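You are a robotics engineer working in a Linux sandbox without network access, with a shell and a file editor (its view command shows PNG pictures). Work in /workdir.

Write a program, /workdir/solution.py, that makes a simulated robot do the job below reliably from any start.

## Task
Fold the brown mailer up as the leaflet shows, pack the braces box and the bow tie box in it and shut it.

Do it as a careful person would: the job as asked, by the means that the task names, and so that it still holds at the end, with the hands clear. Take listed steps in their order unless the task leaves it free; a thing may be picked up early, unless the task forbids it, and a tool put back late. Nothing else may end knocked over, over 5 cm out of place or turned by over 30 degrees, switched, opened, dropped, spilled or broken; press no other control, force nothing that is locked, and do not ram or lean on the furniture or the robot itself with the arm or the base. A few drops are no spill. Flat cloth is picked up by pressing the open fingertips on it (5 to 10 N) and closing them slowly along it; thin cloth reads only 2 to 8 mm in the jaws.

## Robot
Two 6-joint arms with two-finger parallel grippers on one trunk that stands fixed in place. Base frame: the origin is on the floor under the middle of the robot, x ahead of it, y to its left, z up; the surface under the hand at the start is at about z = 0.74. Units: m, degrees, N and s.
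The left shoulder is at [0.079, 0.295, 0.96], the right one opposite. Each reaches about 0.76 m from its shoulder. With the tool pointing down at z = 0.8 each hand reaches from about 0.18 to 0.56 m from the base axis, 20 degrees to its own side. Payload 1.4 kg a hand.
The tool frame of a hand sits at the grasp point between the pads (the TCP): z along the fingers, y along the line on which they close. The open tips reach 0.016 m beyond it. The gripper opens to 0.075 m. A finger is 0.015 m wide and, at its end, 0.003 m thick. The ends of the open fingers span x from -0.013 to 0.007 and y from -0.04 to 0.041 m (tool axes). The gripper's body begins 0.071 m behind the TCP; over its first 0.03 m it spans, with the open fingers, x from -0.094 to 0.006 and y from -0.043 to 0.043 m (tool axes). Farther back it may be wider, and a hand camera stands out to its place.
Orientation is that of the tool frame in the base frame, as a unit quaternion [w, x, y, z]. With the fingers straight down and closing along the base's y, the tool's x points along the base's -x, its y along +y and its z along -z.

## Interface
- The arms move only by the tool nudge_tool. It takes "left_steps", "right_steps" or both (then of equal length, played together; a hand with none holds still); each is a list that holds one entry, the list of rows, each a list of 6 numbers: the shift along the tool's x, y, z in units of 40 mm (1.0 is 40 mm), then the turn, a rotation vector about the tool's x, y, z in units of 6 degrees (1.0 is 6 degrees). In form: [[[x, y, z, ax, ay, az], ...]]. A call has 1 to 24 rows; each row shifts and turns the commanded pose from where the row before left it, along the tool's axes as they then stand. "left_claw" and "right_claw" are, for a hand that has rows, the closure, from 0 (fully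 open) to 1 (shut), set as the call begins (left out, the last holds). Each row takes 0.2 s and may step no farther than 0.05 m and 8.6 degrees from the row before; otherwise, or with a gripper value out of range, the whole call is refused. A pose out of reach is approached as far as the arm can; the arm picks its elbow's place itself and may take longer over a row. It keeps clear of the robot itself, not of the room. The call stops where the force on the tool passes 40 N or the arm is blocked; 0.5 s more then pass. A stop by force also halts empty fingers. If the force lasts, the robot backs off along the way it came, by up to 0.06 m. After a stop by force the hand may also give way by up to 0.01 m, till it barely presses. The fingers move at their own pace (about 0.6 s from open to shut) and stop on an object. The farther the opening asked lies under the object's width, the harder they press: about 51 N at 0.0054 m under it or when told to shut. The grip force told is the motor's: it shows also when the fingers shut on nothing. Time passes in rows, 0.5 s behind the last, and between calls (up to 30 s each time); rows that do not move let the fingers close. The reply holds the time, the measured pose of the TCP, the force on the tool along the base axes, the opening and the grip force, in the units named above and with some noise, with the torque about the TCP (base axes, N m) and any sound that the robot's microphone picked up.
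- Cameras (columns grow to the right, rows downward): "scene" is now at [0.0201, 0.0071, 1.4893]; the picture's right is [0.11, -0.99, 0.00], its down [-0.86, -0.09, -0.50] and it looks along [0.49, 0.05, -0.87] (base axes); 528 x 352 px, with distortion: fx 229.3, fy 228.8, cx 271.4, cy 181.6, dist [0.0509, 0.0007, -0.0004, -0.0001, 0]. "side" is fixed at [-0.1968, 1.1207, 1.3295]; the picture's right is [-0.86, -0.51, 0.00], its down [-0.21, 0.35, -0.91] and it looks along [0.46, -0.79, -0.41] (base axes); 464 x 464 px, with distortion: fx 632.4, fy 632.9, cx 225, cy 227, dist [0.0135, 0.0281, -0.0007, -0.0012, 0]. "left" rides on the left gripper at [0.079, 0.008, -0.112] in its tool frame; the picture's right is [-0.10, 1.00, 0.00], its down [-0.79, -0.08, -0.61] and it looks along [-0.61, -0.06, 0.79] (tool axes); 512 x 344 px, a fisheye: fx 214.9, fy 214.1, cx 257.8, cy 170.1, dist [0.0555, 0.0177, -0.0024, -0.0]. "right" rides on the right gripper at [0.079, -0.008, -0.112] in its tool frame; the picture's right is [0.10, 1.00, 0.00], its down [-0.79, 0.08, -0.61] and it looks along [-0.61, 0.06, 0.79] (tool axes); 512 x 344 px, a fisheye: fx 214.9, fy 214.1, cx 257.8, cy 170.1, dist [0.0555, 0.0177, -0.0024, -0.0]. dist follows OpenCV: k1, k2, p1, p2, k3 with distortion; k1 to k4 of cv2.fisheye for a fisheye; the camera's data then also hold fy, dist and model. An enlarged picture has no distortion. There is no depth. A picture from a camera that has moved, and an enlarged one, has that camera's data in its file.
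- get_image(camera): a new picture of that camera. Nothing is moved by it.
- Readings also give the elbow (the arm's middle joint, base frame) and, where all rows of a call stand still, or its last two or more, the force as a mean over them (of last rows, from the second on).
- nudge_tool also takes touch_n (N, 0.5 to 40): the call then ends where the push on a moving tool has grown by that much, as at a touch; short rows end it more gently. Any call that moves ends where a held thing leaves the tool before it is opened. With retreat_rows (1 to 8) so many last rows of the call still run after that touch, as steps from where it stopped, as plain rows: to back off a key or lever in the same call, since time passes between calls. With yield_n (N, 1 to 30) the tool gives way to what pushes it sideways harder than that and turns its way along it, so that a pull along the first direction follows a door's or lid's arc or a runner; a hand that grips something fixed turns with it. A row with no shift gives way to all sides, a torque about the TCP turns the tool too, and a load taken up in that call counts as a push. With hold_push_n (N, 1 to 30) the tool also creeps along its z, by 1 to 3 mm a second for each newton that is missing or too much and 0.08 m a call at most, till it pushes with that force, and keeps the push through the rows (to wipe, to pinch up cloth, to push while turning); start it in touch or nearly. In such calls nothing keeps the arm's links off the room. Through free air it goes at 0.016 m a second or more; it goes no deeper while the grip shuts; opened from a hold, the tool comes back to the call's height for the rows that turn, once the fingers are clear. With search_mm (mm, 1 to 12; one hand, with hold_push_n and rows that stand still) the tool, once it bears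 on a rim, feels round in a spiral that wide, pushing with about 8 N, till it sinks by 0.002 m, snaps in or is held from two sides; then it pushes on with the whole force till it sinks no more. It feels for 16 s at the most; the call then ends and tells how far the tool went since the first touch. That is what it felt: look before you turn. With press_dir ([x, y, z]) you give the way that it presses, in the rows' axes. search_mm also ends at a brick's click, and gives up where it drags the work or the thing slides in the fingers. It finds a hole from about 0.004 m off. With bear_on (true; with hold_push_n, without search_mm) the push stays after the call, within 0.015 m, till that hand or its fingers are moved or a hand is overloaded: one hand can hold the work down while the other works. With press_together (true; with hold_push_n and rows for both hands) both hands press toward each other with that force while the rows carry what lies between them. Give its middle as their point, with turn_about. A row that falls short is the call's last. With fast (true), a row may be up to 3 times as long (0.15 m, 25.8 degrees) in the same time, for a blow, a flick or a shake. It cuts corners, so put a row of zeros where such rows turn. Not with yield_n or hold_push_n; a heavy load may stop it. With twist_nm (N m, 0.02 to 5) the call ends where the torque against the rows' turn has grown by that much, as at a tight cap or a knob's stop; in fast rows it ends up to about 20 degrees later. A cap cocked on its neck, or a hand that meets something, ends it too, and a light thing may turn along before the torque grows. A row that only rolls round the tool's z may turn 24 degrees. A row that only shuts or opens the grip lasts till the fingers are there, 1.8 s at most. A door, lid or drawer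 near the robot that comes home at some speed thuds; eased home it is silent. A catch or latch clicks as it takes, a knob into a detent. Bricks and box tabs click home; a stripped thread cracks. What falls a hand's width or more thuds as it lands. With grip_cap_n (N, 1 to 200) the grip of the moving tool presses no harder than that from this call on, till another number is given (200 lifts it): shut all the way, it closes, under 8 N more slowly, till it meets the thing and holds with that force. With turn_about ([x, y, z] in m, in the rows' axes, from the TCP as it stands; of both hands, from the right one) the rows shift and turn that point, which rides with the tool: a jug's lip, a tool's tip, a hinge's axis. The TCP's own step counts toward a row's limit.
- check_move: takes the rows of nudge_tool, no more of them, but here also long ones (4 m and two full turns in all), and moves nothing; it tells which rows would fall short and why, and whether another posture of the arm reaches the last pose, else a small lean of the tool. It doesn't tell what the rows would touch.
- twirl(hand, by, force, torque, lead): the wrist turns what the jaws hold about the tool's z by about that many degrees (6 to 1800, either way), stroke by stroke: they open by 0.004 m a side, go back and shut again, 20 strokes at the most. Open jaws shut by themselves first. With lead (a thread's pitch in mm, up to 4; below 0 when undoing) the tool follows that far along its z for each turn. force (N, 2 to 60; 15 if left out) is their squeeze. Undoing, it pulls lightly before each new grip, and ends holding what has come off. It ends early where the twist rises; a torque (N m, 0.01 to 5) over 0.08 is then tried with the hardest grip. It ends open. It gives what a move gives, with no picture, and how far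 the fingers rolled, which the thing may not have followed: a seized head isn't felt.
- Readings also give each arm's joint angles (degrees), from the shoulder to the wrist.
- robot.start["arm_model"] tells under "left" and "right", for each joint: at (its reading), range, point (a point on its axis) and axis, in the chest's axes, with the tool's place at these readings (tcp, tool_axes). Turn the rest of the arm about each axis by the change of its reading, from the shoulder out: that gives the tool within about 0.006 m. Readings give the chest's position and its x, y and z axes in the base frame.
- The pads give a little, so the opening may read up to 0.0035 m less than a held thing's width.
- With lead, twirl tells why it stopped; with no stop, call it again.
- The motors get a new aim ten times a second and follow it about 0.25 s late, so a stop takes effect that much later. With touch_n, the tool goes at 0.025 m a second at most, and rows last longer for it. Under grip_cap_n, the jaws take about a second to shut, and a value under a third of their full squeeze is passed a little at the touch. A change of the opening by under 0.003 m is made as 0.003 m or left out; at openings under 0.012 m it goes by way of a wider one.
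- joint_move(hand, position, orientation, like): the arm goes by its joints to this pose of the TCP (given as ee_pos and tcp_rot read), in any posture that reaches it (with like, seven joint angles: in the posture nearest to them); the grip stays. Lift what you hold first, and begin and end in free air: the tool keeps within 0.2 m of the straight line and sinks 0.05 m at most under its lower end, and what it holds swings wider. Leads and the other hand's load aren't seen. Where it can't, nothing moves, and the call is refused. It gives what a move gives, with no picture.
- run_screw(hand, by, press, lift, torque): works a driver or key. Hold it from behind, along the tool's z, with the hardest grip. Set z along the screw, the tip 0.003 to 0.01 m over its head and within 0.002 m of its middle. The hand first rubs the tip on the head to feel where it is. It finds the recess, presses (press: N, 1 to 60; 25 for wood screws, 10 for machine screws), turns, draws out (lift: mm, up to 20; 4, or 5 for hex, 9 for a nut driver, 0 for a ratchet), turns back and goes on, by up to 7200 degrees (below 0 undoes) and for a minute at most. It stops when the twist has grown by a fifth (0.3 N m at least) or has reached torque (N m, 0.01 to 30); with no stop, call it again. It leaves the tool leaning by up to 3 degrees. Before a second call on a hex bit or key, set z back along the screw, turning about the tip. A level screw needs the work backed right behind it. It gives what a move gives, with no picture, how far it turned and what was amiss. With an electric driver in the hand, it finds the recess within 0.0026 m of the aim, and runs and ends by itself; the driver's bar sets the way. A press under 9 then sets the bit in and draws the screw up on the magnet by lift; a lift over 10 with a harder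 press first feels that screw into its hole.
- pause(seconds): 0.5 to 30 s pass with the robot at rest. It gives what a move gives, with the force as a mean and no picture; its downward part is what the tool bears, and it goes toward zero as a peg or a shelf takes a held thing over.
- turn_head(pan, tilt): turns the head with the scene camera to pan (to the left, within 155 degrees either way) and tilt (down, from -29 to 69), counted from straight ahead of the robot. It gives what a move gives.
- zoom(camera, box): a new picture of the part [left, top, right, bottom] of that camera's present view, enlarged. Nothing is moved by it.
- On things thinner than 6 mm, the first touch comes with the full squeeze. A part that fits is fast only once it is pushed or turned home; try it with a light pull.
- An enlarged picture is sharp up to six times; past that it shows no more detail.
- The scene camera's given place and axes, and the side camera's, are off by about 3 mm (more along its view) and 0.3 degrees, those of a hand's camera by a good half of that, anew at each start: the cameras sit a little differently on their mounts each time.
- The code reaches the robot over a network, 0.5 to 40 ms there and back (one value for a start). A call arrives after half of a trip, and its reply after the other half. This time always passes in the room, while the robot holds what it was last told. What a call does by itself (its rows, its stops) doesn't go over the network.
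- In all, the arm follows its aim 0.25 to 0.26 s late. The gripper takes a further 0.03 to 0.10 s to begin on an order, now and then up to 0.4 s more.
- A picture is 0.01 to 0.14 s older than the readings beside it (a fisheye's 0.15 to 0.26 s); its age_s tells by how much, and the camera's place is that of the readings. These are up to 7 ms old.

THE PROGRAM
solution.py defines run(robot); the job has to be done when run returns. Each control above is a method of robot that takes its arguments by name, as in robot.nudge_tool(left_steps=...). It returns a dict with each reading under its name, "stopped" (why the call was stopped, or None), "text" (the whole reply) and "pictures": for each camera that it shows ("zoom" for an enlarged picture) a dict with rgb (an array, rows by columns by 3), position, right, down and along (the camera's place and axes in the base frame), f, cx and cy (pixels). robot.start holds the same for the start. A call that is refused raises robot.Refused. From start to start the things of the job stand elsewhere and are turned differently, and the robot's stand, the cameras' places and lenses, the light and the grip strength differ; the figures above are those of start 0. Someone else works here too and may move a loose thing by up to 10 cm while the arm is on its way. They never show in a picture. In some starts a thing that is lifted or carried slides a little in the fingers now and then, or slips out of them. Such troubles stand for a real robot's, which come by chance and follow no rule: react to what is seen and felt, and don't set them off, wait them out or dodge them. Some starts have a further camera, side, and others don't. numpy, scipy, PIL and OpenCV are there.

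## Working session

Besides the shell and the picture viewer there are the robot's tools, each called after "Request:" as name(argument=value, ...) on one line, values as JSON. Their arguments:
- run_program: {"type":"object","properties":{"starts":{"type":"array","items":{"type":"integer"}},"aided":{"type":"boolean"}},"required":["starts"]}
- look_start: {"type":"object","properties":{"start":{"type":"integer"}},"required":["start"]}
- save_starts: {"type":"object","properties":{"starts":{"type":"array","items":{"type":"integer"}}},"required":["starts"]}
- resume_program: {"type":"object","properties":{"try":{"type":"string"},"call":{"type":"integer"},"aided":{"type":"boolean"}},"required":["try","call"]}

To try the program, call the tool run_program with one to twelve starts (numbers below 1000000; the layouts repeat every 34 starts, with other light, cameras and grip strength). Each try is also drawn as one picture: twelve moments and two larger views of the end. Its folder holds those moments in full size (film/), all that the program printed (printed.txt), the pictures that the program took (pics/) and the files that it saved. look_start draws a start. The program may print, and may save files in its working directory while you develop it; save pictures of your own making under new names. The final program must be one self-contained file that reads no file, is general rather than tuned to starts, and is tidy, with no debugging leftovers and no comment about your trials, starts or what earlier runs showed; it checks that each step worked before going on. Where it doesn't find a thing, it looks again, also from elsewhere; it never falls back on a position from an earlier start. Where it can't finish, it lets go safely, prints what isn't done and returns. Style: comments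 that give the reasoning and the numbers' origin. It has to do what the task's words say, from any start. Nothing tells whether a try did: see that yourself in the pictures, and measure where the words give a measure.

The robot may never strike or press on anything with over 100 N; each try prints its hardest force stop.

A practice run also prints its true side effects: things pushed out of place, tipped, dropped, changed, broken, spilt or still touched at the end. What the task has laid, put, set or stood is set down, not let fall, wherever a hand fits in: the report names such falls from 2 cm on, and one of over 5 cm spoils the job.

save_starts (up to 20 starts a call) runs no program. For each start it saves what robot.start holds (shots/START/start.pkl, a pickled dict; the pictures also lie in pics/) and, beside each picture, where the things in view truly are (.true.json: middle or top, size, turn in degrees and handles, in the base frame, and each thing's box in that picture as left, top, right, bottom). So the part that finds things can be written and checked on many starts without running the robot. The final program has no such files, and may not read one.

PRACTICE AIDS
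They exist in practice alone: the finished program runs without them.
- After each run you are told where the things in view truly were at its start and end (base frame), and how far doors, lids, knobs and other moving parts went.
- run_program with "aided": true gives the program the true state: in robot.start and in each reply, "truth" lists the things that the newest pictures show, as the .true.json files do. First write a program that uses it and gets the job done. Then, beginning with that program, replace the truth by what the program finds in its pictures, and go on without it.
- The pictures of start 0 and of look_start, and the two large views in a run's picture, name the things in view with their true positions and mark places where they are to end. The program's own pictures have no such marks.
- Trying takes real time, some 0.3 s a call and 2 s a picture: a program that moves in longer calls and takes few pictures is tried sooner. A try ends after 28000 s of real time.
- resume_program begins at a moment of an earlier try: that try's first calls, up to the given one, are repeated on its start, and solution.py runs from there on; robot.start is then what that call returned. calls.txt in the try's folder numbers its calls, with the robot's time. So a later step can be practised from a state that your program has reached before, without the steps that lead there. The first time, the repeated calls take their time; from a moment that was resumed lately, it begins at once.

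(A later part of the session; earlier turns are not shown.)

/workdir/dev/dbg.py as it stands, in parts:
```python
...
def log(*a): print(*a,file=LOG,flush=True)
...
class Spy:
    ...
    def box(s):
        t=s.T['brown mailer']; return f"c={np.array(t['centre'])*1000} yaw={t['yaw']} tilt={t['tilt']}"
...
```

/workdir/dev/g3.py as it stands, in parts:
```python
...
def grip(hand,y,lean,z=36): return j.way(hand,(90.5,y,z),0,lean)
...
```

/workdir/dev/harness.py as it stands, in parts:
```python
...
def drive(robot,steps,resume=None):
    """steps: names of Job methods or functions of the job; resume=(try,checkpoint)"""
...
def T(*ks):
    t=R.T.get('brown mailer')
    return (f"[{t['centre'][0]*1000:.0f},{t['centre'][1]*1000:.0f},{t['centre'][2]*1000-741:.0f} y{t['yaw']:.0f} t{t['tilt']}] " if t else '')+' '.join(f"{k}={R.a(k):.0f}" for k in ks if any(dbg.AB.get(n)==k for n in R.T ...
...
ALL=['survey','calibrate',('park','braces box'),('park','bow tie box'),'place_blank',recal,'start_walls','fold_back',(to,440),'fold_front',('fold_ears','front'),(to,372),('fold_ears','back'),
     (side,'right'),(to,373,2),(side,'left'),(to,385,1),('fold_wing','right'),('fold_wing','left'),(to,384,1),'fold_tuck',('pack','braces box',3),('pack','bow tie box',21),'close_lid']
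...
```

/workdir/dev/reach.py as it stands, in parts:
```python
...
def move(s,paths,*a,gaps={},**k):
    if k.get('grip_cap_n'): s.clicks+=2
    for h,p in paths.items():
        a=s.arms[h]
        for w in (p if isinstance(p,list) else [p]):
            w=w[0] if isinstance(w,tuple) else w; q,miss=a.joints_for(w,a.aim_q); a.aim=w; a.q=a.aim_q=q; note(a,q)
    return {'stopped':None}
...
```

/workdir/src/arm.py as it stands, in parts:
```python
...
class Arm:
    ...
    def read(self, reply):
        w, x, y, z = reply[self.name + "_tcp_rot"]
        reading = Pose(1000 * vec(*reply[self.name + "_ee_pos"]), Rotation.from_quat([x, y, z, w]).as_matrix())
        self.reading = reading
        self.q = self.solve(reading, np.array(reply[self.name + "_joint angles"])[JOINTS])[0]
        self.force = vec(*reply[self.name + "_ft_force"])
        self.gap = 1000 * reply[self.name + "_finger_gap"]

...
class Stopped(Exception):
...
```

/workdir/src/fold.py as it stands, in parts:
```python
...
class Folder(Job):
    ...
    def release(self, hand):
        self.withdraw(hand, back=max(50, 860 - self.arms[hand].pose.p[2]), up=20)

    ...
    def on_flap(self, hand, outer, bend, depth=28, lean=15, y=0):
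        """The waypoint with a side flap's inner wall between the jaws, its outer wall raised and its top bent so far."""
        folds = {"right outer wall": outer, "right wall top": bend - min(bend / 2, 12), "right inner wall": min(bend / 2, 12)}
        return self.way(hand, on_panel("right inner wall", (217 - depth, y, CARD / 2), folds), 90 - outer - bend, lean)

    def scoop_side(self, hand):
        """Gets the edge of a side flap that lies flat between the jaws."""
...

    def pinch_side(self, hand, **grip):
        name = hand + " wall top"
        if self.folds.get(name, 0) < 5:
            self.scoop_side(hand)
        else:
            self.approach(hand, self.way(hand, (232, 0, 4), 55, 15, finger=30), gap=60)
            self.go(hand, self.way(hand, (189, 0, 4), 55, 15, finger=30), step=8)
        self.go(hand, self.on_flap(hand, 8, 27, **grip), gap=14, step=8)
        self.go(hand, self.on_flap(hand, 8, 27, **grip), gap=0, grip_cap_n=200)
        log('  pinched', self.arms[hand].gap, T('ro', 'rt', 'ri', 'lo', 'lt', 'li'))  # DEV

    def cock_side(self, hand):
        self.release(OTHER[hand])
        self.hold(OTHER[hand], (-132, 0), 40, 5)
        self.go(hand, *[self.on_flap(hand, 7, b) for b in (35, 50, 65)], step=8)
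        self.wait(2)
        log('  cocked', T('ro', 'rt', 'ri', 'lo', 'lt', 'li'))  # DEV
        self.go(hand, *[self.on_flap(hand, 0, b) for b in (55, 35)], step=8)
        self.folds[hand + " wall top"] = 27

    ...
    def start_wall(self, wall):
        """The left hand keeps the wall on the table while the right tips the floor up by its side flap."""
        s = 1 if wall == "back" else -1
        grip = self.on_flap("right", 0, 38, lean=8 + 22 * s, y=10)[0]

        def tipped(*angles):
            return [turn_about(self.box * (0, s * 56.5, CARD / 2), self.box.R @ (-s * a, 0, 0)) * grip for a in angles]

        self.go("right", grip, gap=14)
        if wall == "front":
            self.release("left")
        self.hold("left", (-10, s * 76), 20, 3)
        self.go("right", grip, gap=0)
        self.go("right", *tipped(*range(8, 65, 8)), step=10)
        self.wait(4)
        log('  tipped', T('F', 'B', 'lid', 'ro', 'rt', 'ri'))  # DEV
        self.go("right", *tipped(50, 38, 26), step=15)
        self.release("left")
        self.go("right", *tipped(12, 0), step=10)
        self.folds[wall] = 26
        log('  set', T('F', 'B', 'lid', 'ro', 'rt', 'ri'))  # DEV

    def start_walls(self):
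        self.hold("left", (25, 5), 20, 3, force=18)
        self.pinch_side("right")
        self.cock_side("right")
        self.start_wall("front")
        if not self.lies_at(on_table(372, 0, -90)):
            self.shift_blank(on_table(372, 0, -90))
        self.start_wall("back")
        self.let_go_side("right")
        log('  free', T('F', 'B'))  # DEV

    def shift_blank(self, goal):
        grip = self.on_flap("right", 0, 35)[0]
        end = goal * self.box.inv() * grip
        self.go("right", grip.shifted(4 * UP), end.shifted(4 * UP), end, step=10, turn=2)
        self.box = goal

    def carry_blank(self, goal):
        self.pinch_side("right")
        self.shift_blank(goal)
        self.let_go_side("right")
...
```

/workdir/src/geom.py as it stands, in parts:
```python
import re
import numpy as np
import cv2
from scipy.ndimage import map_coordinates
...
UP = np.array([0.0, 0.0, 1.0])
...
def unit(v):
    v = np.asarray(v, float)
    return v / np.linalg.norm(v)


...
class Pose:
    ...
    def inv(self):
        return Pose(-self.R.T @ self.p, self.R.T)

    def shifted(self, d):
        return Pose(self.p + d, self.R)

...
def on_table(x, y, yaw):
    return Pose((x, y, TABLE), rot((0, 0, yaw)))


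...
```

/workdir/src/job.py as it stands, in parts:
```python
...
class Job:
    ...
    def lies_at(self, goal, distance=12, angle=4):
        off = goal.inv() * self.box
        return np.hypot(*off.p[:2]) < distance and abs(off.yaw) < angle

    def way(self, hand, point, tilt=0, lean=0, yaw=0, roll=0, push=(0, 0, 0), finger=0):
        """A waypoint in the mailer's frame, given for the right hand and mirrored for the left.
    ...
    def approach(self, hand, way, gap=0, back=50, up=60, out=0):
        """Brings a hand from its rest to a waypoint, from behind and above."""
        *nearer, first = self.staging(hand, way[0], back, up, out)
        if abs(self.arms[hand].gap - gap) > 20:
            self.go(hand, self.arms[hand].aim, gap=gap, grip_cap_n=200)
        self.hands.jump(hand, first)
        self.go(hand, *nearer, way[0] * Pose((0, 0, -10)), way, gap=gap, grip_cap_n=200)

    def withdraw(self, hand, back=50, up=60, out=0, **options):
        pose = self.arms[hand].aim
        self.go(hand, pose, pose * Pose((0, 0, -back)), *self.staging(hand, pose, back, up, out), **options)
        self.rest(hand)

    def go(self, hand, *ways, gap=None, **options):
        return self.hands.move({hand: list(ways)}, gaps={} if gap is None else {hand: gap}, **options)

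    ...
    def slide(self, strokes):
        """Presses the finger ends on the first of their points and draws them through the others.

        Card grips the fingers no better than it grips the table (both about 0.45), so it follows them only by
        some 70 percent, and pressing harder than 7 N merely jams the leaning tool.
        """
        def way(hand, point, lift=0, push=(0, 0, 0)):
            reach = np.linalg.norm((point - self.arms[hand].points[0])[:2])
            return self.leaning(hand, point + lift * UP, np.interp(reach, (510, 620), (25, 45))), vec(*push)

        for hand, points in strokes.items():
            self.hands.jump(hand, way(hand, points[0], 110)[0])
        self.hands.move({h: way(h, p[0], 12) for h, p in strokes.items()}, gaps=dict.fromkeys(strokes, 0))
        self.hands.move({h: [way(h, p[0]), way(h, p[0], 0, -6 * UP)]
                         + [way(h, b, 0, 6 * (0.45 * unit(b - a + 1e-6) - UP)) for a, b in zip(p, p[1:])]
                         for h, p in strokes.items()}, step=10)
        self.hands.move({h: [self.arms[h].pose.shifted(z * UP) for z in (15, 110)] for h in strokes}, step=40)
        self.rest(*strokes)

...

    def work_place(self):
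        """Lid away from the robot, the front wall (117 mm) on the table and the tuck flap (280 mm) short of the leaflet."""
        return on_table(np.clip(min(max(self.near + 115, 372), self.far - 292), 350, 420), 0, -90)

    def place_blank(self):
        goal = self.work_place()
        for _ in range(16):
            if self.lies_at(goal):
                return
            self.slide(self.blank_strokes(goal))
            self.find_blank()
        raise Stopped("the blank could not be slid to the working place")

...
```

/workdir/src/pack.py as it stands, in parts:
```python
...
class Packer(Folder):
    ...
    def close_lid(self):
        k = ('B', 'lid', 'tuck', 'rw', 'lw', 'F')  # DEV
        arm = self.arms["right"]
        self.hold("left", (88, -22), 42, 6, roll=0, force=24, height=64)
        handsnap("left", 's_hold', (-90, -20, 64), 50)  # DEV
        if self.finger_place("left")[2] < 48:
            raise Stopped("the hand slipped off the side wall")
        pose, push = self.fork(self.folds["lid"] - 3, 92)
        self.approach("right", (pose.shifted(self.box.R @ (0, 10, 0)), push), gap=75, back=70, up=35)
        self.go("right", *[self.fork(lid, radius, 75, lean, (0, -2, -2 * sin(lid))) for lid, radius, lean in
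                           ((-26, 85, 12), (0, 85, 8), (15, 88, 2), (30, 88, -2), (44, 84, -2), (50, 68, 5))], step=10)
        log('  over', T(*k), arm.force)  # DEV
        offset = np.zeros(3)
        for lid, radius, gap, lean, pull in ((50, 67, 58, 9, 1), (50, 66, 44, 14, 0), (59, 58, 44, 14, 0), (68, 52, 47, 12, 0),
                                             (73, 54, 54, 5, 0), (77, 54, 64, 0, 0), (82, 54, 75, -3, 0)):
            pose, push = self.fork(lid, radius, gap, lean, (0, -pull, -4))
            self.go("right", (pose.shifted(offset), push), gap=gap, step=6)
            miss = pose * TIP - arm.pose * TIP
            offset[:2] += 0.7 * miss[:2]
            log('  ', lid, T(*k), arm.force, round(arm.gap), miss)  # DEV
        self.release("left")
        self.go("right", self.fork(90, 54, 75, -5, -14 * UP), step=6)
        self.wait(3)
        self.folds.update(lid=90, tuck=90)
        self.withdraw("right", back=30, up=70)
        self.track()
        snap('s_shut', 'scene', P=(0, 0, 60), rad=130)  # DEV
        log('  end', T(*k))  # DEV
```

```bash
cd /workdir && cat runs/082_start3/printed.txt | cut -c1-400; ls runs/082_start3/pics
```

```text
time: 174.7
left_ee_pos: [0.3847, 0.0295, 0.7622]
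left_tcp_rot: [0.151, 0.717, 0.673, -0.094]
left_ft_force: [0.1, -0.4, 2.6]
left_moment: [0.05, 0.05, -0.04]
left_finger_gap: 0.0
left_finger_force: 0.1
left_joint angles: [39.4, 39.0, 0.0, 104.5, 20.3, 77.1, -52.5]
left_elbow: [0.2039, 0.1819, 1.165]
right_ee_pos: [0.3757, -0.2032, 0.7855]
right_tcp_rot: [0.142, 0.022, 0.927, 0.346]
right_ft_force: [0.4, -0.8, -0.2]
right_moment: [-0.09, -0.05, 0.0]
right_finger_gap: 0.0604
right_finger_force: 0.1
right_joint angles: [-2.8, 28.0, 0.0, 131.0, 2.1, 49.6, 7.0]
right_elbow: [0.2039, -0.307, 1.1929]
right joints allow a turn about the tool's z of: [110.0, -130.0]
chest position: [-0.0001, 0.0001, 0.9601]
chest axes: [[1.0, 0.0, 0.0], [0.0, 1.0, 0.0], [0.0, 0.0, 1.0]]
head pan, tilt: [0.1, 60.0]
stops so far: 1, the hardest at 40 N
stopped in row 14 (left hand): the force on the tool passed its limit at 40 N (the readings are from after the stop); the commanded pose is now the measured one
202_side.json
202_side.png
```

```bash
cd /workdir && S="['start_walls','fold_back']" python3 dev/reach.py 372 >/dev/null; python3 - <<'E'
s=open('src/fold.py').read()
s=s.replace('''        if not self.lies_at(on_table(372, 0, -90)):
            self.shift_blank(on_table(372, 0, -90))
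''','''        if self.box.p[0] > 384:
            self.shift_blank(on_table(372, 0, -90))
''')
s=s.replace('''        grip = self.on_flap("right", 0, 35)[0]
        end = goal * self.box.inv() * grip
        self.go("right", grip.shifted(4 * UP), end.shifted(4 * UP), end, step=10, turn=2)
        self.box = goal

    def carry_blank(self, goal):
        self.pinch_side("right")
''','''        grip = self.arms["right"].aim
        end = goal * self.box.inv() * grip
        self.go("right", grip.shifted(4 * UP), end.shifted(4 * UP), end, step=10, turn=2)
        self.box = goal

    def carry_blank(self, goal):
        self.pinch_side("right")
        self.go("right", self.on_flap("right", 0, 35))
''')
a=s.index("    def pinch_side(self"); b=s.index("    def cock_side")
s=s[:a]+'''    def pinch_side(self, hand, **grip):
        for _ in range(4):
            if self.folds.get(hand + " wall top", 0) < 10:
                self.scoop_side(hand)
            else:
                self.approach(hand, self.way(hand, (232, 0, 4), 55, 15, finger=30), gap=60)
                self.go(hand, self.way(hand, (189, 0, 4), 55, 15, finger=30), step=8)
            self.go(hand, self.on_flap(hand, 8, 27, **grip), gap=14, step=8)
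            self.go(hand, self.on_flap(hand, 8, 27, **grip), gap=0, grip_cap_n=200)
            log('  pinched', self.arms[hand].gap, T('ro', 'rt', 'ri', 'lo', 'lt', 'li'))  # DEV
            if 1 < self.arms[hand].gap < 4:
                return
            self.go(hand, self.arms[hand].aim, gap=24)
            self.withdraw(hand)
        raise Stopped(f"the {hand} side flap could not be picked up")

'''+s[b:]
s=s.replace("raise Stopped(\"the hand slipped","raise Stopped(\"the hand slipped")
open('src/fold.py','w').write(s)
s=open('src/job.py').read()
s=s.replace('''        self.hands.move({h: [way(h, p[0]), way(h, p[0], 0, -6 * UP)]
                         + [way(h, b, 0, 6 * (0.45 * unit(b - a + 1e-6) - UP)) for a, b in zip(p, p[1:])]
                         for h, p in strokes.items()}, step=10)
''','''        with suppress(Stopped):  # a jam only ends the stroke early
            self.hands.move({h: [way(h, p[0]), way(h, p[0], 0, -6 * UP)]
                             + [way(h, b, 0, 6 * (0.45 * unit(b - a + 1e-6) - UP)) for a, b in zip(p, p[1:])]
                             for h, p in strokes.items()}, step=10)
''')
s=s.replace("self.far - 292), 350, 420)","self.far - 292), 335, 420)")
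open('src/job.py','w').write(s)
s=open('src/geom.py').read()
s=s.replace("import re\n","import re\nfrom contextlib import suppress\n")
open('src/geom.py','w').write(s)
E
sed -i 's/a.aim=w; a.q=a.aim_q=q; note(a,q)/a.aim=w; a.q=a.aim_q=q; note(a,q); a.gap=2/' dev/reach.py;  S="['start_walls','fold_back']" python3 dev/reach.py 325 335 350 372 383 420
cat > solution.py <<'E'
import sys; sys.path.insert(0,'/workdir/dev')
from harness import *
def run(robot): drive(robot,ALL)
E
sed -n '/park_bowtie/,/== place_blank/p' runs/080_start29/log.txt | grep track | cut -c1-100
```

```text
325.0 start_ 14l4 | back 15r6
335.0 start_ 14l4 | back 16r6
350.0 start_ 14l4 | back 16r6
372.0 start_ 14l4 | back 17r6
383.0 start_ 14l4 | back 16l3
420.0 start_ 14l4 | back 17r6
  track [ 432.5 -113.8  -12.8] [436,-114,1 y-13 t0] 
  track [393.7 -13.4 -77.8] [396,-13,1 y-78 t0] 
  track [383.4   0.5 -82.8] [386,1,1 y-83 t0] 
  track [387.7  -0.8 -81.8] [390,0,1 y-82 t0] 
  track [387.6  -0.7 -82.8] [390,0,1 y-83 t0] 
  track [392.4  -1.1 -83.8] [395,0,1 y-84 t0] 
  track [393.9  -0.5 -84.8] [397,0,1 y-85 t0] 
  track [394.6  -0.8 -85. ] [397,0,1 y-85 t0] 
  track [395.4  -0.7 -85.1] [398,0,1 y-85 t0] 
  track [395.6  -0.5 -85.2] [398,0,1 y-85 t0] 
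  track [396.9  -0.8 -85.7] [400,0,1 y-86 t0] 
  track [398.   -0.7 -85.9] [401,0,1 y-86 t0] 
  track [405.3   0.3 -88. ] [408,1,1 y-88 t0] 
```

```bash
cd /workdir && python3 - <<'E'
s=open('src/fold.py').read()
s=s.replace('''        self.start_wall("front")
        if self.box.p[0] > 384:
            self.shift_blank(on_table(372, 0, -90))
        self.start_wall("back")
''','''        self.release("left")
        for wall, place in (("front", self.work_place()), ("back", self.work_place(372))):
            if not self.lies_at(place):
                self.shift_blank(place)
            self.start_wall(wall)
''')
s=s.replace('''        if wall == "front":
            self.release("left")
''','')
open('src/fold.py','w').write(s)
s=open('src/job.py').read()
s=s.replace("def work_place(self):","def work_place(self, most=420):").replace("self.far - 292), 335, 420)","self.far - 292), 330, most)")
s=s.replace('''        for _ in range(16):
            if self.lies_at(goal):''','''        for _ in range(16):
            if self.lies_at(goal, 22, 8):''')
open('src/job.py','w').write(s)
E
S="['start_walls','fold_back']" python3 dev/reach.py 325 440
```

```text
Traceback (most recent call last):
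  File "/workdir/dev/reach.py", line 27, in <module>
    getattr(j,f)(*a) if isinstance(f,str) else f(j,*a)
    ~~~~~~~~~~~~^^^^
  File "/workdir/src/fold.py", line 108, in start_walls
    for wall, place in (("front", self.work_place()), ("back", self.work_place(372))):
                                  ~~~~~~~~~~~~~~~^^
  File "/workdir/src/job.py", line 221, in work_place
    return on_table(np.clip(min(max(self.near + 115, 372), self.far - 292), 330, most), 0, -90)
                                                           ^^^^^^^^
AttributeError: 'Packer' object has no attribute 'far'
```

Request:
run_program(starts=[1,29,9,19,3], aided=true)

```text
start 1: the program ran to its end; ended at 299 s after 214 calls; force stops 0; side effects: none; picture: runs/083_start1/film.png
truly, at the start (base frame, m): brown mailer middle [0.502, -0.087, 0.741], turned 58.0 degrees; braces box middle [0.561, -0.458, 0.749], turned 61.0 degrees; brown mailer inside top [0.499, -0.084, 0.743], turned 58.0 degrees; bow tie box middle [0.417, 0.412, 0.749], turned -70.0 degrees; brown mailer left inner wall middle [0.401, -0.249, 0.741], turned to 0.0 degrees (shut 90.0, open 0.0); brown mailer right lid wing middle [0.41, 0.093, 0.741], turned to 0.0 degrees (shut 90.0, open 0.0); brown mailer tuck flap middle [0.286, 0.047, 0.741], turned to -0.0 degrees (shut 90.0, open 0.0); brown mailer left wall top middle [0.419, -0.221, 0.741], turned to 0.0 degrees (shut 90.0, open 0.0)
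truly, at the end (base frame, m): brown mailer middle [0.378, -0.006, 0.742], turned -91.0 degrees; braces box middle [0.561, -0.458, 0.749], turned 61.0 degrees; brown mailer inside top [0.382, -0.006, 0.743], turned -91.0 degrees; bow tie box middle [0.417, 0.412, 0.749], turned -70.0 degrees; brown mailer right inner wall middle [0.375, -0.192, 0.76], turned to 1.2 degrees (shut 90.0, open 0.0); brown mailer left inner wall middle [0.381, 0.185, 0.742], turned to 0.0 degrees (shut 90.0, open 0.0); brown mailer left lid wing middle [0.413, 0.098, 0.855], turned to 1.3 degrees (shut 90.0, open 0.0); brown mailer right lid wing middle [0.41, -0.111, 0.855], turned to 0.1 degrees (shut 90.0, open 0.0); brown mailer left wall top middle [0.381, 0.152, 0.742], turned to -0.1 degrees (shut 90.0, open 0.0); brown mailer right wall top middle [0.375, -0.163, 0.743], turned to 29.9 degrees (shut 90.0, open 0.0); brown mailer left front ear middle [0.297, 0.11, 0.754], turned to 0.8 degrees (shut 90.0, open 0.0); brown mailer right front ear middle [0.293, -0.119, 0.754], turned to 0.1 degrees (shut 90.0, open 0.0); brown mailer left outer wall middle [0.38, 0.118, 0.742], turned to 0.1 degrees (shut 90.0, open 0.0); brown mailer right outer wall middle [0.376, -0.13, 0.742], turned to -0.0 degrees (shut 90.0, open 0.0); brown mailer left back ear middle [0.446, 0.105, 0.772], turned to -29.7 degrees (shut 90.0, open 0.0); brown mailer right back ear middle [0.442, -0.118, 0.772], turned to -31.3 degrees (shut 90.0, open 0.0)
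truly, parts that move: brown mailer left inner wall turns from 90 (shut) to 0 (open) degrees: 0 at the start, 0 to 0.1 on the way, 0 at the end; brown mailer right lid wing turns from 90 (shut) to 0 (open) degrees: 0 at the start, 0 to 0.1 on the way, 0.1 at the end; brown mailer tuck flap turns from 90 (shut) to 0 (open) degrees: -0 at the start, -0 to 0.1 on the way, 0.1 at the end; brown mailer left wall top turns from 90 (shut) to 0 (open) degrees: 0 at the start, -0.1 to 0.5 on the way, -0.1 at the end; brown mailer left outer wall turns from 90 (shut) to 0 (open) degrees: -0 at the start, -0 to 3.1 on the way, 0.1 at the end; brown mailer left front ear turns from 90 (shut) to 0 (open) degrees: -0 at the start, -0 to 0.9 on the way, 0.8 at the end; brown mailer left back ear turns from 90 (shut) to 0 (open) degrees: 0 at the start, -54.3 to 0.2 on the way, -29.7 at the end; brown mailer back wall turns from 90 (shut) to 0 (open) degrees: -0 at the start, -0.3 to 155.8 on the way, 96 at the end

start 29: the program ran to its end; ended at 632 s after 395 calls; force stops 2, the hardest at 44 N; side effects: wj mailer is still touched; wj mailer right side is still touched; wj mailer right inner is still touched; wj mailer right roll is still touched; picture: runs/083_start29/film.png
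truly, at the start (base frame, m): brown mailer middle [0.49, -0.205, 0.741], turned 38.0 degrees; braces box middle [0.405, -0.464, 0.749], turned -39.0 degrees; brown mailer inside top [0.488, -0.202, 0.743], turned 38.0 degrees; bow tie box middle [0.497, 0.14, 0.749], turned -120.0 degrees; brown mailer left inner wall middle [0.34, -0.323, 0.741], turned to 0.0 degrees (shut 90.0, open 0.0); brown mailer left wall top middle [0.366, -0.303, 0.741], turned to 0.0 degrees (shut 90.0, open 0.0); brown mailer left front ear middle [0.452, -0.344, 0.741], turned to -0.0 degrees (shut 90.0, open 0.0); brown mailer left outer wall middle [0.393, -0.282, 0.741], turned to -0.0 degrees (shut 90.0, open 0.0); brown mailer tuck flap middle [0.334, -0.005, 0.741], turned to -0.0 degrees (shut 90.0, open 0.0)
truly, at the end (base frame, m): brown mailer middle [0.386, 0.008, 0.741], turned -87.0 degrees; braces box middle [0.405, -0.464, 0.749], turned -39.0 degrees; brown mailer inside top [0.39, 0.008, 0.743], turned -87.0 degrees; bow tie box middle [0.49, 0.371, 0.749], turned -180.0 degrees; brown mailer right outer wall middle [0.391, -0.085, 0.772], turned to 89.7 degrees (shut 90.0, open 0.0); brown mailer right inner wall middle [0.39, -0.077, 0.775], turned to 107.0 degrees (shut 90.0, open 0.0); brown mailer right wall top middle [0.391, -0.082, 0.804], turned to 69.7 degrees (shut 90.0, open 0.0); brown mailer right back ear middle [0.424, -0.08, 0.773], turned to 89.5 degrees (shut 90.0, open 0.0); brown mailer right front ear middle [0.357, -0.084, 0.773], turned to 89.5 degrees (shut 90.0, open 0.0); brown mailer back wall middle [0.445, 0.011, 0.772], turned to 85.5 degrees (shut 90.0, open 0.0); brown mailer left back ear middle [0.416, 0.102, 0.773], turned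 to 84.7 degrees (shut 90.0, open 0.0); brown mailer left front ear middle [0.348, 0.098, 0.773], turned to 85.8 degrees (shut 90.0, open 0.0); brown mailer front wall middle [0.327, 0.005, 0.772], turned to 85.3 degrees (shut 90.0, open 0.0); brown mailer left outer wall middle [0.38, 0.132, 0.742], turned to 0.2 degrees (shut 90.0, open 0.0); brown mailer right lid wing middle [0.456, -0.093, 0.858], turned to 0.3 degrees (shut 90.0, open 0.0); brown mailer lid middle [0.451, 0.011, 0.857], turned to 0.6 degrees (shut 90.0, open 0.0)
truly, parts that move: brown mailer left inner wall turns from 90 (shut) to 0 (open) degrees: 0 at the start, 0 to 0.1 on the way, 0 at the end; brown mailer left wall top turns from 90 (shut) to 0 (open) degrees: 0 at the start, -0.1 to 0 on the way, -0.1 at the end; brown mailer left front ear turns from 90 (shut) to 0 (open) degrees: -0 at the start, -9.5 to 145.9 on the way, 85.8 at the end; brown mailer left outer wall turns from 90 (shut) to 0 (open) degrees: -0 at the start, -0 to 3 on the way, 0.2 at the end; brown mailer tuck flap turns from 90 (shut) to 0 (open) degrees: -0 at the start, -0 to 0.4 on the way, 0.3 at the end; brown mailer left back ear turns from 90 (shut) to 0 (open) degrees: 0 at the start, -33.4 to 144.3 on the way, 84.7 at the end; brown mailer front wall turns from 90 (shut) to 0 (open) degrees: 0 at the start, 0 to 142.8 on the way, 85.3 at the end; brown mailer left lid wing turns from 90 (shut) to 0 (open) degrees: 0 at the start, 0 to 0.6 on the way, 0.5 at the end

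start 9: the program ran to its end; ended at 514 s after 343 calls; force stops 1, the hardest at 40 N; side effects: none; picture: runs/083_start9/film.png
truly, at the start (base frame, m): brown mailer middle [0.349, 0.031, 0.741], turned 38.0 degrees; braces box middle [0.332, -0.346, 0.749], turned -149.0 degrees; brown mailer inside top [0.347, 0.034, 0.743], turned 38.0 degrees; bow tie box middle [0.368, 0.365, 0.749], turned -71.0 degrees; brown mailer back wall middle [0.295, 0.1, 0.741], turned to -0.0 degrees (shut 90.0, open 0.0); brown mailer lid middle [0.242, 0.167, 0.741], turned to -0.0 degrees (shut 90.0, open 0.0); brown mailer right lid wing middle [0.324, 0.232, 0.741], turned to 0.0 degrees (shut 90.0, open 0.0); brown mailer right back ear middle [0.386, 0.17, 0.741], turned to 0.0 degrees (shut 90.0, open 0.0); brown mailer left outer wall middle [0.252, -0.045, 0.741], turned to -0.0 degrees (shut 90.0, open 0.0); brown mailer left wall top middle [0.225, -0.066, 0.741], turned to 0.0 degrees (shut 90.0, open 0.0); brown mailer left front ear middle [0.312, -0.107, 0.741], turned to -0.0 degrees (shut 90.0, open 0.0); brown mailer left inner wall middle [0.199, -0.087, 0.741], turned to 0.0 degrees (shut 90.0, open 0.0); brown mailer tuck flap middle [0.192, 0.231, 0.741], turned to -0.0 degrees (shut 90.0, open 0.0); brown mailer left lid wing middle [0.16, 0.103, 0.741], turned to 0.0 degrees (shut 90.0, open 0.0); brown mailer left back ear middle [0.206, 0.027, 0.741], turned to 0.0 degrees (shut 90.0, open 0.0); brown mailer right outer wall middle [0.447, 0.108, 0.741], turned to -0.0 degrees (shut 90.0, open 0.0)
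truly, at the end (base frame, m): brown mailer middle [0.549, -0.039, 0.741], turned -98.0 degrees; braces box middle [0.34, -0.377, 0.749], turned -179.0 degrees; brown mailer inside top [0.553, -0.04, 0.743], turned -98.0 degrees; bow tie box middle [0.367, 0.372, 0.749], turned -179.0 degrees; brown mailer right inner wall middle [0.522, -0.223, 0.764], turned to 0.8 degrees (shut 90.0, open 0.0); brown mailer right lid wing middle [0.542, -0.144, 0.846], turned to -7.8 degrees (shut 90.0, open 0.0); brown mailer right front ear middle [0.448, -0.14, 0.747], turned to 0.6 degrees (shut 90.0, open 0.0); brown mailer right wall top middle [0.526, -0.195, 0.747], turned to 28.7 degrees (shut 90.0, open 0.0)
truly, parts that move: brown mailer back wall turns from 90 (shut) to 0 (open) degrees: -0 at the start, -0.2 to 163.2 on the way, 103.9 at the end; brown mailer lid turns from 90 (shut) to 0 (open) degrees: -0 at the start, -1.3 to 41.5 on the way, 25.4 at the end; brown mailer right lid wing turns from 90 (shut) to 0 (open) degrees: 0 at the start, -8 to 0.4 on the way, -7.8 at the end; brown mailer right back ear turns from 90 (shut) to 0 (open) degrees: 0 at the start, -78.8 to 1 on the way, -45.2 at the end; brown mailer left outer wall turns from 90 (shut) to 0 (open) degrees: -0 at the start, -0.1 to 3.7 on the way, 0.1 at the end; brown mailer left wall top turns from 90 (shut) to 0 (open) degrees: 0 at the start, -0.3 to 0 on the way, -0.1 at the end; brown mailer left front ear turns from 90 (shut) to 0 (open) degrees: -0 at the start, -0 to 1.2 on the way, 0.7 at the end; brown mailer left inner wall turns from 90 (shut) to 0 (open) degrees: 0 at the start, -0.2 to 0 on the way, -0 at the end

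start 19: the program ran to its end; ended at 580 s after 377 calls; force stops 0; side effects: wj mailer back is still touched; picture: runs/083_start19/film.png
truly, at the start (base frame, m): brown mailer middle [0.353, 0.096, 0.741], turned 38.0 degrees; braces box middle [0.46, -0.17, 0.749], turned 164.0 degrees; brown mailer inside top [0.35, 0.099, 0.743], turned 38.0 degrees; bow tie box middle [0.495, 0.344, 0.749], turned 132.0 degrees; brown mailer tuck flap middle [0.195, 0.295, 0.741], turned to -0.0 degrees (shut 90.0, open 0.0); brown mailer right lid wing middle [0.327, 0.296, 0.741], turned to 0.0 degrees (shut 90.0, open 0.0); brown mailer lid middle [0.246, 0.231, 0.741], turned to -0.0 degrees (shut 90.0, open 0.0); brown mailer right back ear middle [0.39, 0.234, 0.741], turned to 0.0 degrees (shut 90.0, open 0.0); brown mailer left lid wing middle [0.163, 0.167, 0.741], turned to 0.0 degrees (shut 90.0, open 0.0); brown mailer back wall middle [0.299, 0.164, 0.741], turned to -0.0 degrees (shut 90.0, open 0.0)
truly, at the end (base frame, m): brown mailer middle [0.329, -0.018, 0.766], turned -79.0 degrees; braces box middle [0.456, -0.377, 0.749], turned 180.0 degrees; brown mailer inside top [0.333, -0.018, 0.766], turned -79.0 degrees; bow tie box middle [0.485, 0.37, 0.749], turned 179.0 degrees; brown mailer back wall middle [0.408, -0.003, 0.741], turned to 26.1 degrees (shut 90.0, open 0.0); brown mailer left back ear middle [0.385, 0.11, 0.741], turned to 0.1 degrees (shut 90.0, open 0.0); brown mailer left front ear middle [0.293, 0.068, 0.811], turned to 85.9 degrees (shut 90.0, open 0.0); brown mailer left outer wall middle [0.306, 0.103, 0.768], turned to 3.5 degrees (shut 90.0, open 0.0); brown mailer front wall middle [0.288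, -0.026, 0.82], turned to 82.4 degrees (shut 90.0, open 0.0); brown mailer lid middle [0.492, 0.014, 0.742], turned to -0.0 degrees (shut 90.0, open 0.0); brown mailer left lid wing middle [0.473, 0.116, 0.742], turned to -0.0 degrees (shut 90.0, open 0.0); brown mailer left wall top middle [0.3, 0.137, 0.77], turned to -0.1 degrees (shut 90.0, open 0.0); brown mailer right back ear middle [0.429, -0.116, 0.742], turned to 0.5 degrees (shut 90.0, open 0.0); brown mailer right front ear middle [0.329, -0.111, 0.811], turned to 87.1 degrees (shut 90.0, open 0.0); brown mailer right outer wall middle [0.354, -0.14, 0.769], turned to 6.2 degrees (shut 90.0, open 0.0); brown mailer left inner wall middle [0.294, 0.17, 0.772], turned to -0.0 degrees (shut 90.0, open 0.0)
truly, parts that move: brown mailer tuck flap turns from 90 (shut) to 0 (open) degrees: -0 at the start, -0 to 0.3 on the way, 0.1 at the end; brown mailer right lid wing turns from 90 (shut) to 0 (open) degrees: 0 at the start, 0 to 0.5 on the way, 0.4 at the end; brown mailer lid turns from 90 (shut) to 0 (open) degrees: -0 at the start, -2.2 to 0.2 on the way, -0 at the end; brown mailer right back ear turns from 90 (shut) to 0 (open) degrees: 0 at the start, 0 to 0.5 on the way, 0.5 at the end; brown mailer left lid wing turns from 90 (shut) to 0 (open) degrees: 0 at the start, -1.3 to 0.7 on the way, -0 at the end; brown mailer back wall turns from 90 (shut) to 0 (open) degrees: -0 at the start, -0.3 to 61.8 on the way, 26.1 at the end; brown mailer right wall top turns from 90 (shut) to 0 (open) degrees: 0 at the start, -0.2 to 56.7 on the way, 24.8 at the end; brown mailer right inner wall turns from 90 (shut) to 0 (open) degrees: 0 at the start, -1.9 to 13.2 on the way, -0.6 at the end

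start 3: the program ran to its end; ended at 588 s after 368 calls; force stops 2, the hardest at 40 N; side effects: wj mailer is still touched; wj mailer right side is still touched; wj mailer right inner is still touched; wj mailer right roll is still touched; picture: runs/083_start3/film.png
truly, at the start (base frame, m): brown mailer middle [0.405, 0.004, 0.741], turned -142.0 degrees; braces box middle [0.326, -0.359, 0.749], turned 177.0 degrees; brown mailer inside top [0.408, 0.001, 0.743], turned -142.0 degrees; bow tie box middle [0.437, 0.364, 0.749], turned 86.0 degrees; brown mailer front wall middle [0.352, 0.072, 0.741], turned to 0.0 degrees (shut 90.0, open 0.0); brown mailer right front ear middle [0.262, 0.001, 0.741], turned to -0.0 degrees (shut 90.0, open 0.0); brown mailer left front ear middle [0.443, 0.142, 0.741], turned to -0.0 degrees (shut 90.0, open 0.0); brown mailer right wall top middle [0.281, -0.093, 0.741], turned to 0.0 degrees (shut 90.0, open 0.0); brown mailer right back ear middle [0.367, -0.134, 0.741], turned to 0.0 degrees (shut 90.0, open 0.0); brown mailer right inner wall middle [0.255, -0.114, 0.741], turned to 0.0 degrees (shut 90.0, open 0.0); brown mailer right outer wall middle [0.307, -0.072, 0.741], turned to -0.0 degrees (shut 90.0, open 0.0); brown mailer left outer wall middle [0.503, 0.08, 0.741], turned to -0.0 degrees (shut 90.0, open 0.0); brown mailer right lid wing middle [0.429, -0.197, 0.741], turned to 0.0 degrees (shut 90.0, open 0.0); brown mailer left wall top middle [0.53, 0.101, 0.741], turned to 0.0 degrees (shut 90.0, open 0.0); brown mailer back wall middle [0.459, -0.065, 0.741], turned to -0.0 degrees (shut 90.0, open 0.0); brown mailer left inner wall middle [0.556, 0.122, 0.741], turned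 to 0.0 degrees (shut 90.0, open 0.0)
truly, at the end (base frame, m): brown mailer middle [0.392, 0.013, 0.742], turned -86.0 degrees; braces box middle [0.323, -0.375, 0.749], turned -179.0 degrees; brown mailer inside top [0.396, 0.013, 0.744], turned -86.0 degrees; bow tie box middle [0.434, 0.372, 0.749], turned 1.0 degrees; brown mailer right outer wall middle [0.399, -0.08, 0.773], turned to 89.9 degrees (shut 90.0, open 0.0); brown mailer right inner wall middle [0.398, -0.074, 0.775], turned to 109.6 degrees (shut 90.0, open 0.0); brown mailer right front ear middle [0.364, -0.079, 0.773], turned to 89.5 degrees (shut 90.0, open 0.0); brown mailer right back ear middle [0.432, -0.074, 0.773], turned to 89.5 degrees (shut 90.0, open 0.0); brown mailer right wall top middle [0.398, -0.077, 0.804], turned to 70.5 degrees (shut 90.0, open 0.0); brown mailer back wall middle [0.45, 0.018, 0.773], turned to 86.0 degrees (shut 90.0, open 0.0); brown mailer left back ear middle [0.418, 0.109, 0.773], turned to 81.5 degrees (shut 90.0, open 0.0); brown mailer left front ear middle [0.35, 0.102, 0.773], turned to 84.7 degrees (shut 90.0, open 0.0); brown mailer front wall middle [0.333, 0.008, 0.771], turned to 84.4 degrees (shut 90.0, open 0.0); brown mailer left outer wall middle [0.383, 0.137, 0.742], turned to 0.4 degrees (shut 90.0, open 0.0); brown mailer lid middle [0.454, 0.018, 0.859], turned to 0.7 degrees (shut 90.0, open 0.0); brown mailer right lid wing middle [0.462, -0.086, 0.859], turned to 0.2 degrees (shut 90.0, open 0.0)
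truly, parts that move: brown mailer front wall turns from 90 (shut) to 0 (open) degrees: 0 at the start, 0 to 141.6 on the way, 84.4 at the end; brown mailer right front ear turns from 90 (shut) to 0 (open) degrees: -0 at the start, -14 to 149.8 on the way, 89.5 at the end; brown mailer left front ear turns from 90 (shut) to 0 (open) degrees: -0 at the start, -6.9 to 144.4 on the way, 84.7 at the end; brown mailer right wall top turns from 90 (shut) to 0 (open) degrees: 0 at the start, 0 to 98.4 on the way, 70.5 at the end; brown mailer right back ear turns from 90 (shut) to 0 (open) degrees: 0 at the start, -57.7 to 142 on the way, 89.5 at the end; brown mailer right inner wall turns from 90 (shut) to 0 (open) degrees: 0 at the start, -2.3 to 109.7 on the way, 109.6 at the end; brown mailer right outer wall turns from 90 (shut) to 0 (open) degrees: -0 at the start, -0.4 to 90.4 on the way, 89.9 at the end; brown mailer left outer wall turns from 90 (shut) to 0 (open) degrees: -0 at the start, -0 to 3.2 on the way, 0.4 at the end
```

```bash
cd /workdir && dev/S 083 ">>|bent|pressed|squeezed|  set|  end|packed" | cut -c1-140 | sed -E 's/\[[0-9]+,-?[0-9]+,-?[0-9]+ y-?[0-9]+ t[0-9]+\] //' | grep -vE "bent (l|r)[fb]e|set F=.*ro=" 
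```

```text
[1] fold_back call 213 t 298 STOPPED to_440 joint_move was refused: it found no way there; nothing moved ['to:57', 'carry_blank:122', 'pinch
  bent [67.8  3.3 23. ] [ 1.5 -2.1 15.5] B=156 lid=21 lw=1 rw=0 rbe=-57 ro=-0
  set F=26 B=96 lid=11 lw=1 rw=0 rbe=-31
[3] fold_ears_back call 329 t 524 STOPPED side_right stopped in row 1 (right hand): the force on the tool passed its limit at 40 N (the read
  bent [65.8  5.2 24.7] [-0.9 -2.8 16.1] B=156 lid=9 lw=0 rw=0 rbe=-58 ro=-0
  set F=25 B=94 lid=1 lw=0 rw=0 rbe=-32
  bent [ 65.8 -28.3  22. ] [-11.2   5.5  26. ] F=142 lfe=-7 rfe=-14
  set F=84 B=91 lid=0 lfe=-1 rfe=-1
  set F=84 B=91 lfe=85 rfe=88 lbe=-30 rbe=-32 lw=0 rw=0
  set F=84 B=92 lfe=85 rfe=88 lbe=82 rbe=84 lw=0 rw=0
   >> 338 stopped in row 1 (left hand): the force on the tool passed its limit a []
  pressed 12.3 [91.3 21.9  6. ] [-10.5  -1.1  34.9] ro=89.7 rt=70.0 ri=106.7 F=85 B=88 0
  pressed 11.700000000000001 [90.2 20.2  4.4] [-4.5 -0.4 27.4] ro=89.8 rt=69.6 ri=108.9 F=84 B=86 0
   >> 367 stopped in row 1 (right hand): the force on the tool passed its limit  []
[9] fold_ears_front call 307 t 470 STOPPED to_372 the right side flap could not be picked up ['to:57', 'carry_blank:122'] 
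   >> 100 stopped in row 23 (left hand): the force on the tool passed its limit  []
  bent [66.2  1.9 24. ] [-2.1 -2.7 15.2] B=155 lid=28 lw=1 rw=-8 rbe=-54 ro=-0
  set F=25 B=98 lid=25 lw=1 rw=-8 rbe=-29
  bent [ 77.7 -19.7   6.8] [-6.3 10.1 20.2] F=-0 lfe=1 rfe=1
  set F=10 B=107 lid=26 lfe=1 rfe=1
  set F=10 B=106 lfe=1 rfe=1 lbe=-45 rbe=-45 lw=1 rw=-8
[19] to_372 call 359 t 539 STOPPED fold_ears_back joint_move was refused: it found no way there; nothing moved ['fold_ears:203', 'fold_ear:1
  bent [83.6 24.6  0.5] [3.  1.7 9. ] B=22 lid=-2 lw=-1 rw=0 rbe=0 ro=-0
  set F=24 B=22 lid=-2 lw=-1 rw=0 rbe=0
  bent [ 66.6 -23.   22.2] [-7.9  4.5 22.8] F=145 lfe=-17 rfe=-25
  set F=86 B=25 lid=-1 lfe=-6 rfe=-12
  set F=87 B=26 lfe=86 rfe=88 lbe=0 rbe=0 lw=-1 rw=0
[29] fold_ears_back call 363 t 580 STOPPED side_right stopped in row 7 (right hand): the force on the tool passed its limit at 44 N (the rea
  bent [67.9 22.1 16.7] [ 4.   0.1 15. ] B=150 lid=2 lw=1 rw=0 rbe=-33 ro=-0
  set F=26 B=89 lid=2 lw=1 rw=0 rbe=-16
  bent [ 64.2 -28.7  22.3] [-15.6   6.4  29.3] F=143 lfe=-10 rfe=-18
  set F=85 B=88 lid=1 lfe=-1 rfe=-7
  set F=85 B=88 lfe=86 rfe=86 lbe=-16 rbe=-16 lw=0 rw=0
  set F=85 B=89 lfe=86 rfe=86 lbe=85 rbe=81 lw=0 rw=0
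   >> 388 stopped in row 2 (left hand): the force on the tool passed its limit a []
   >> 394 stopped in row 7 (right hand): the force on the tool passed its limit  []
```

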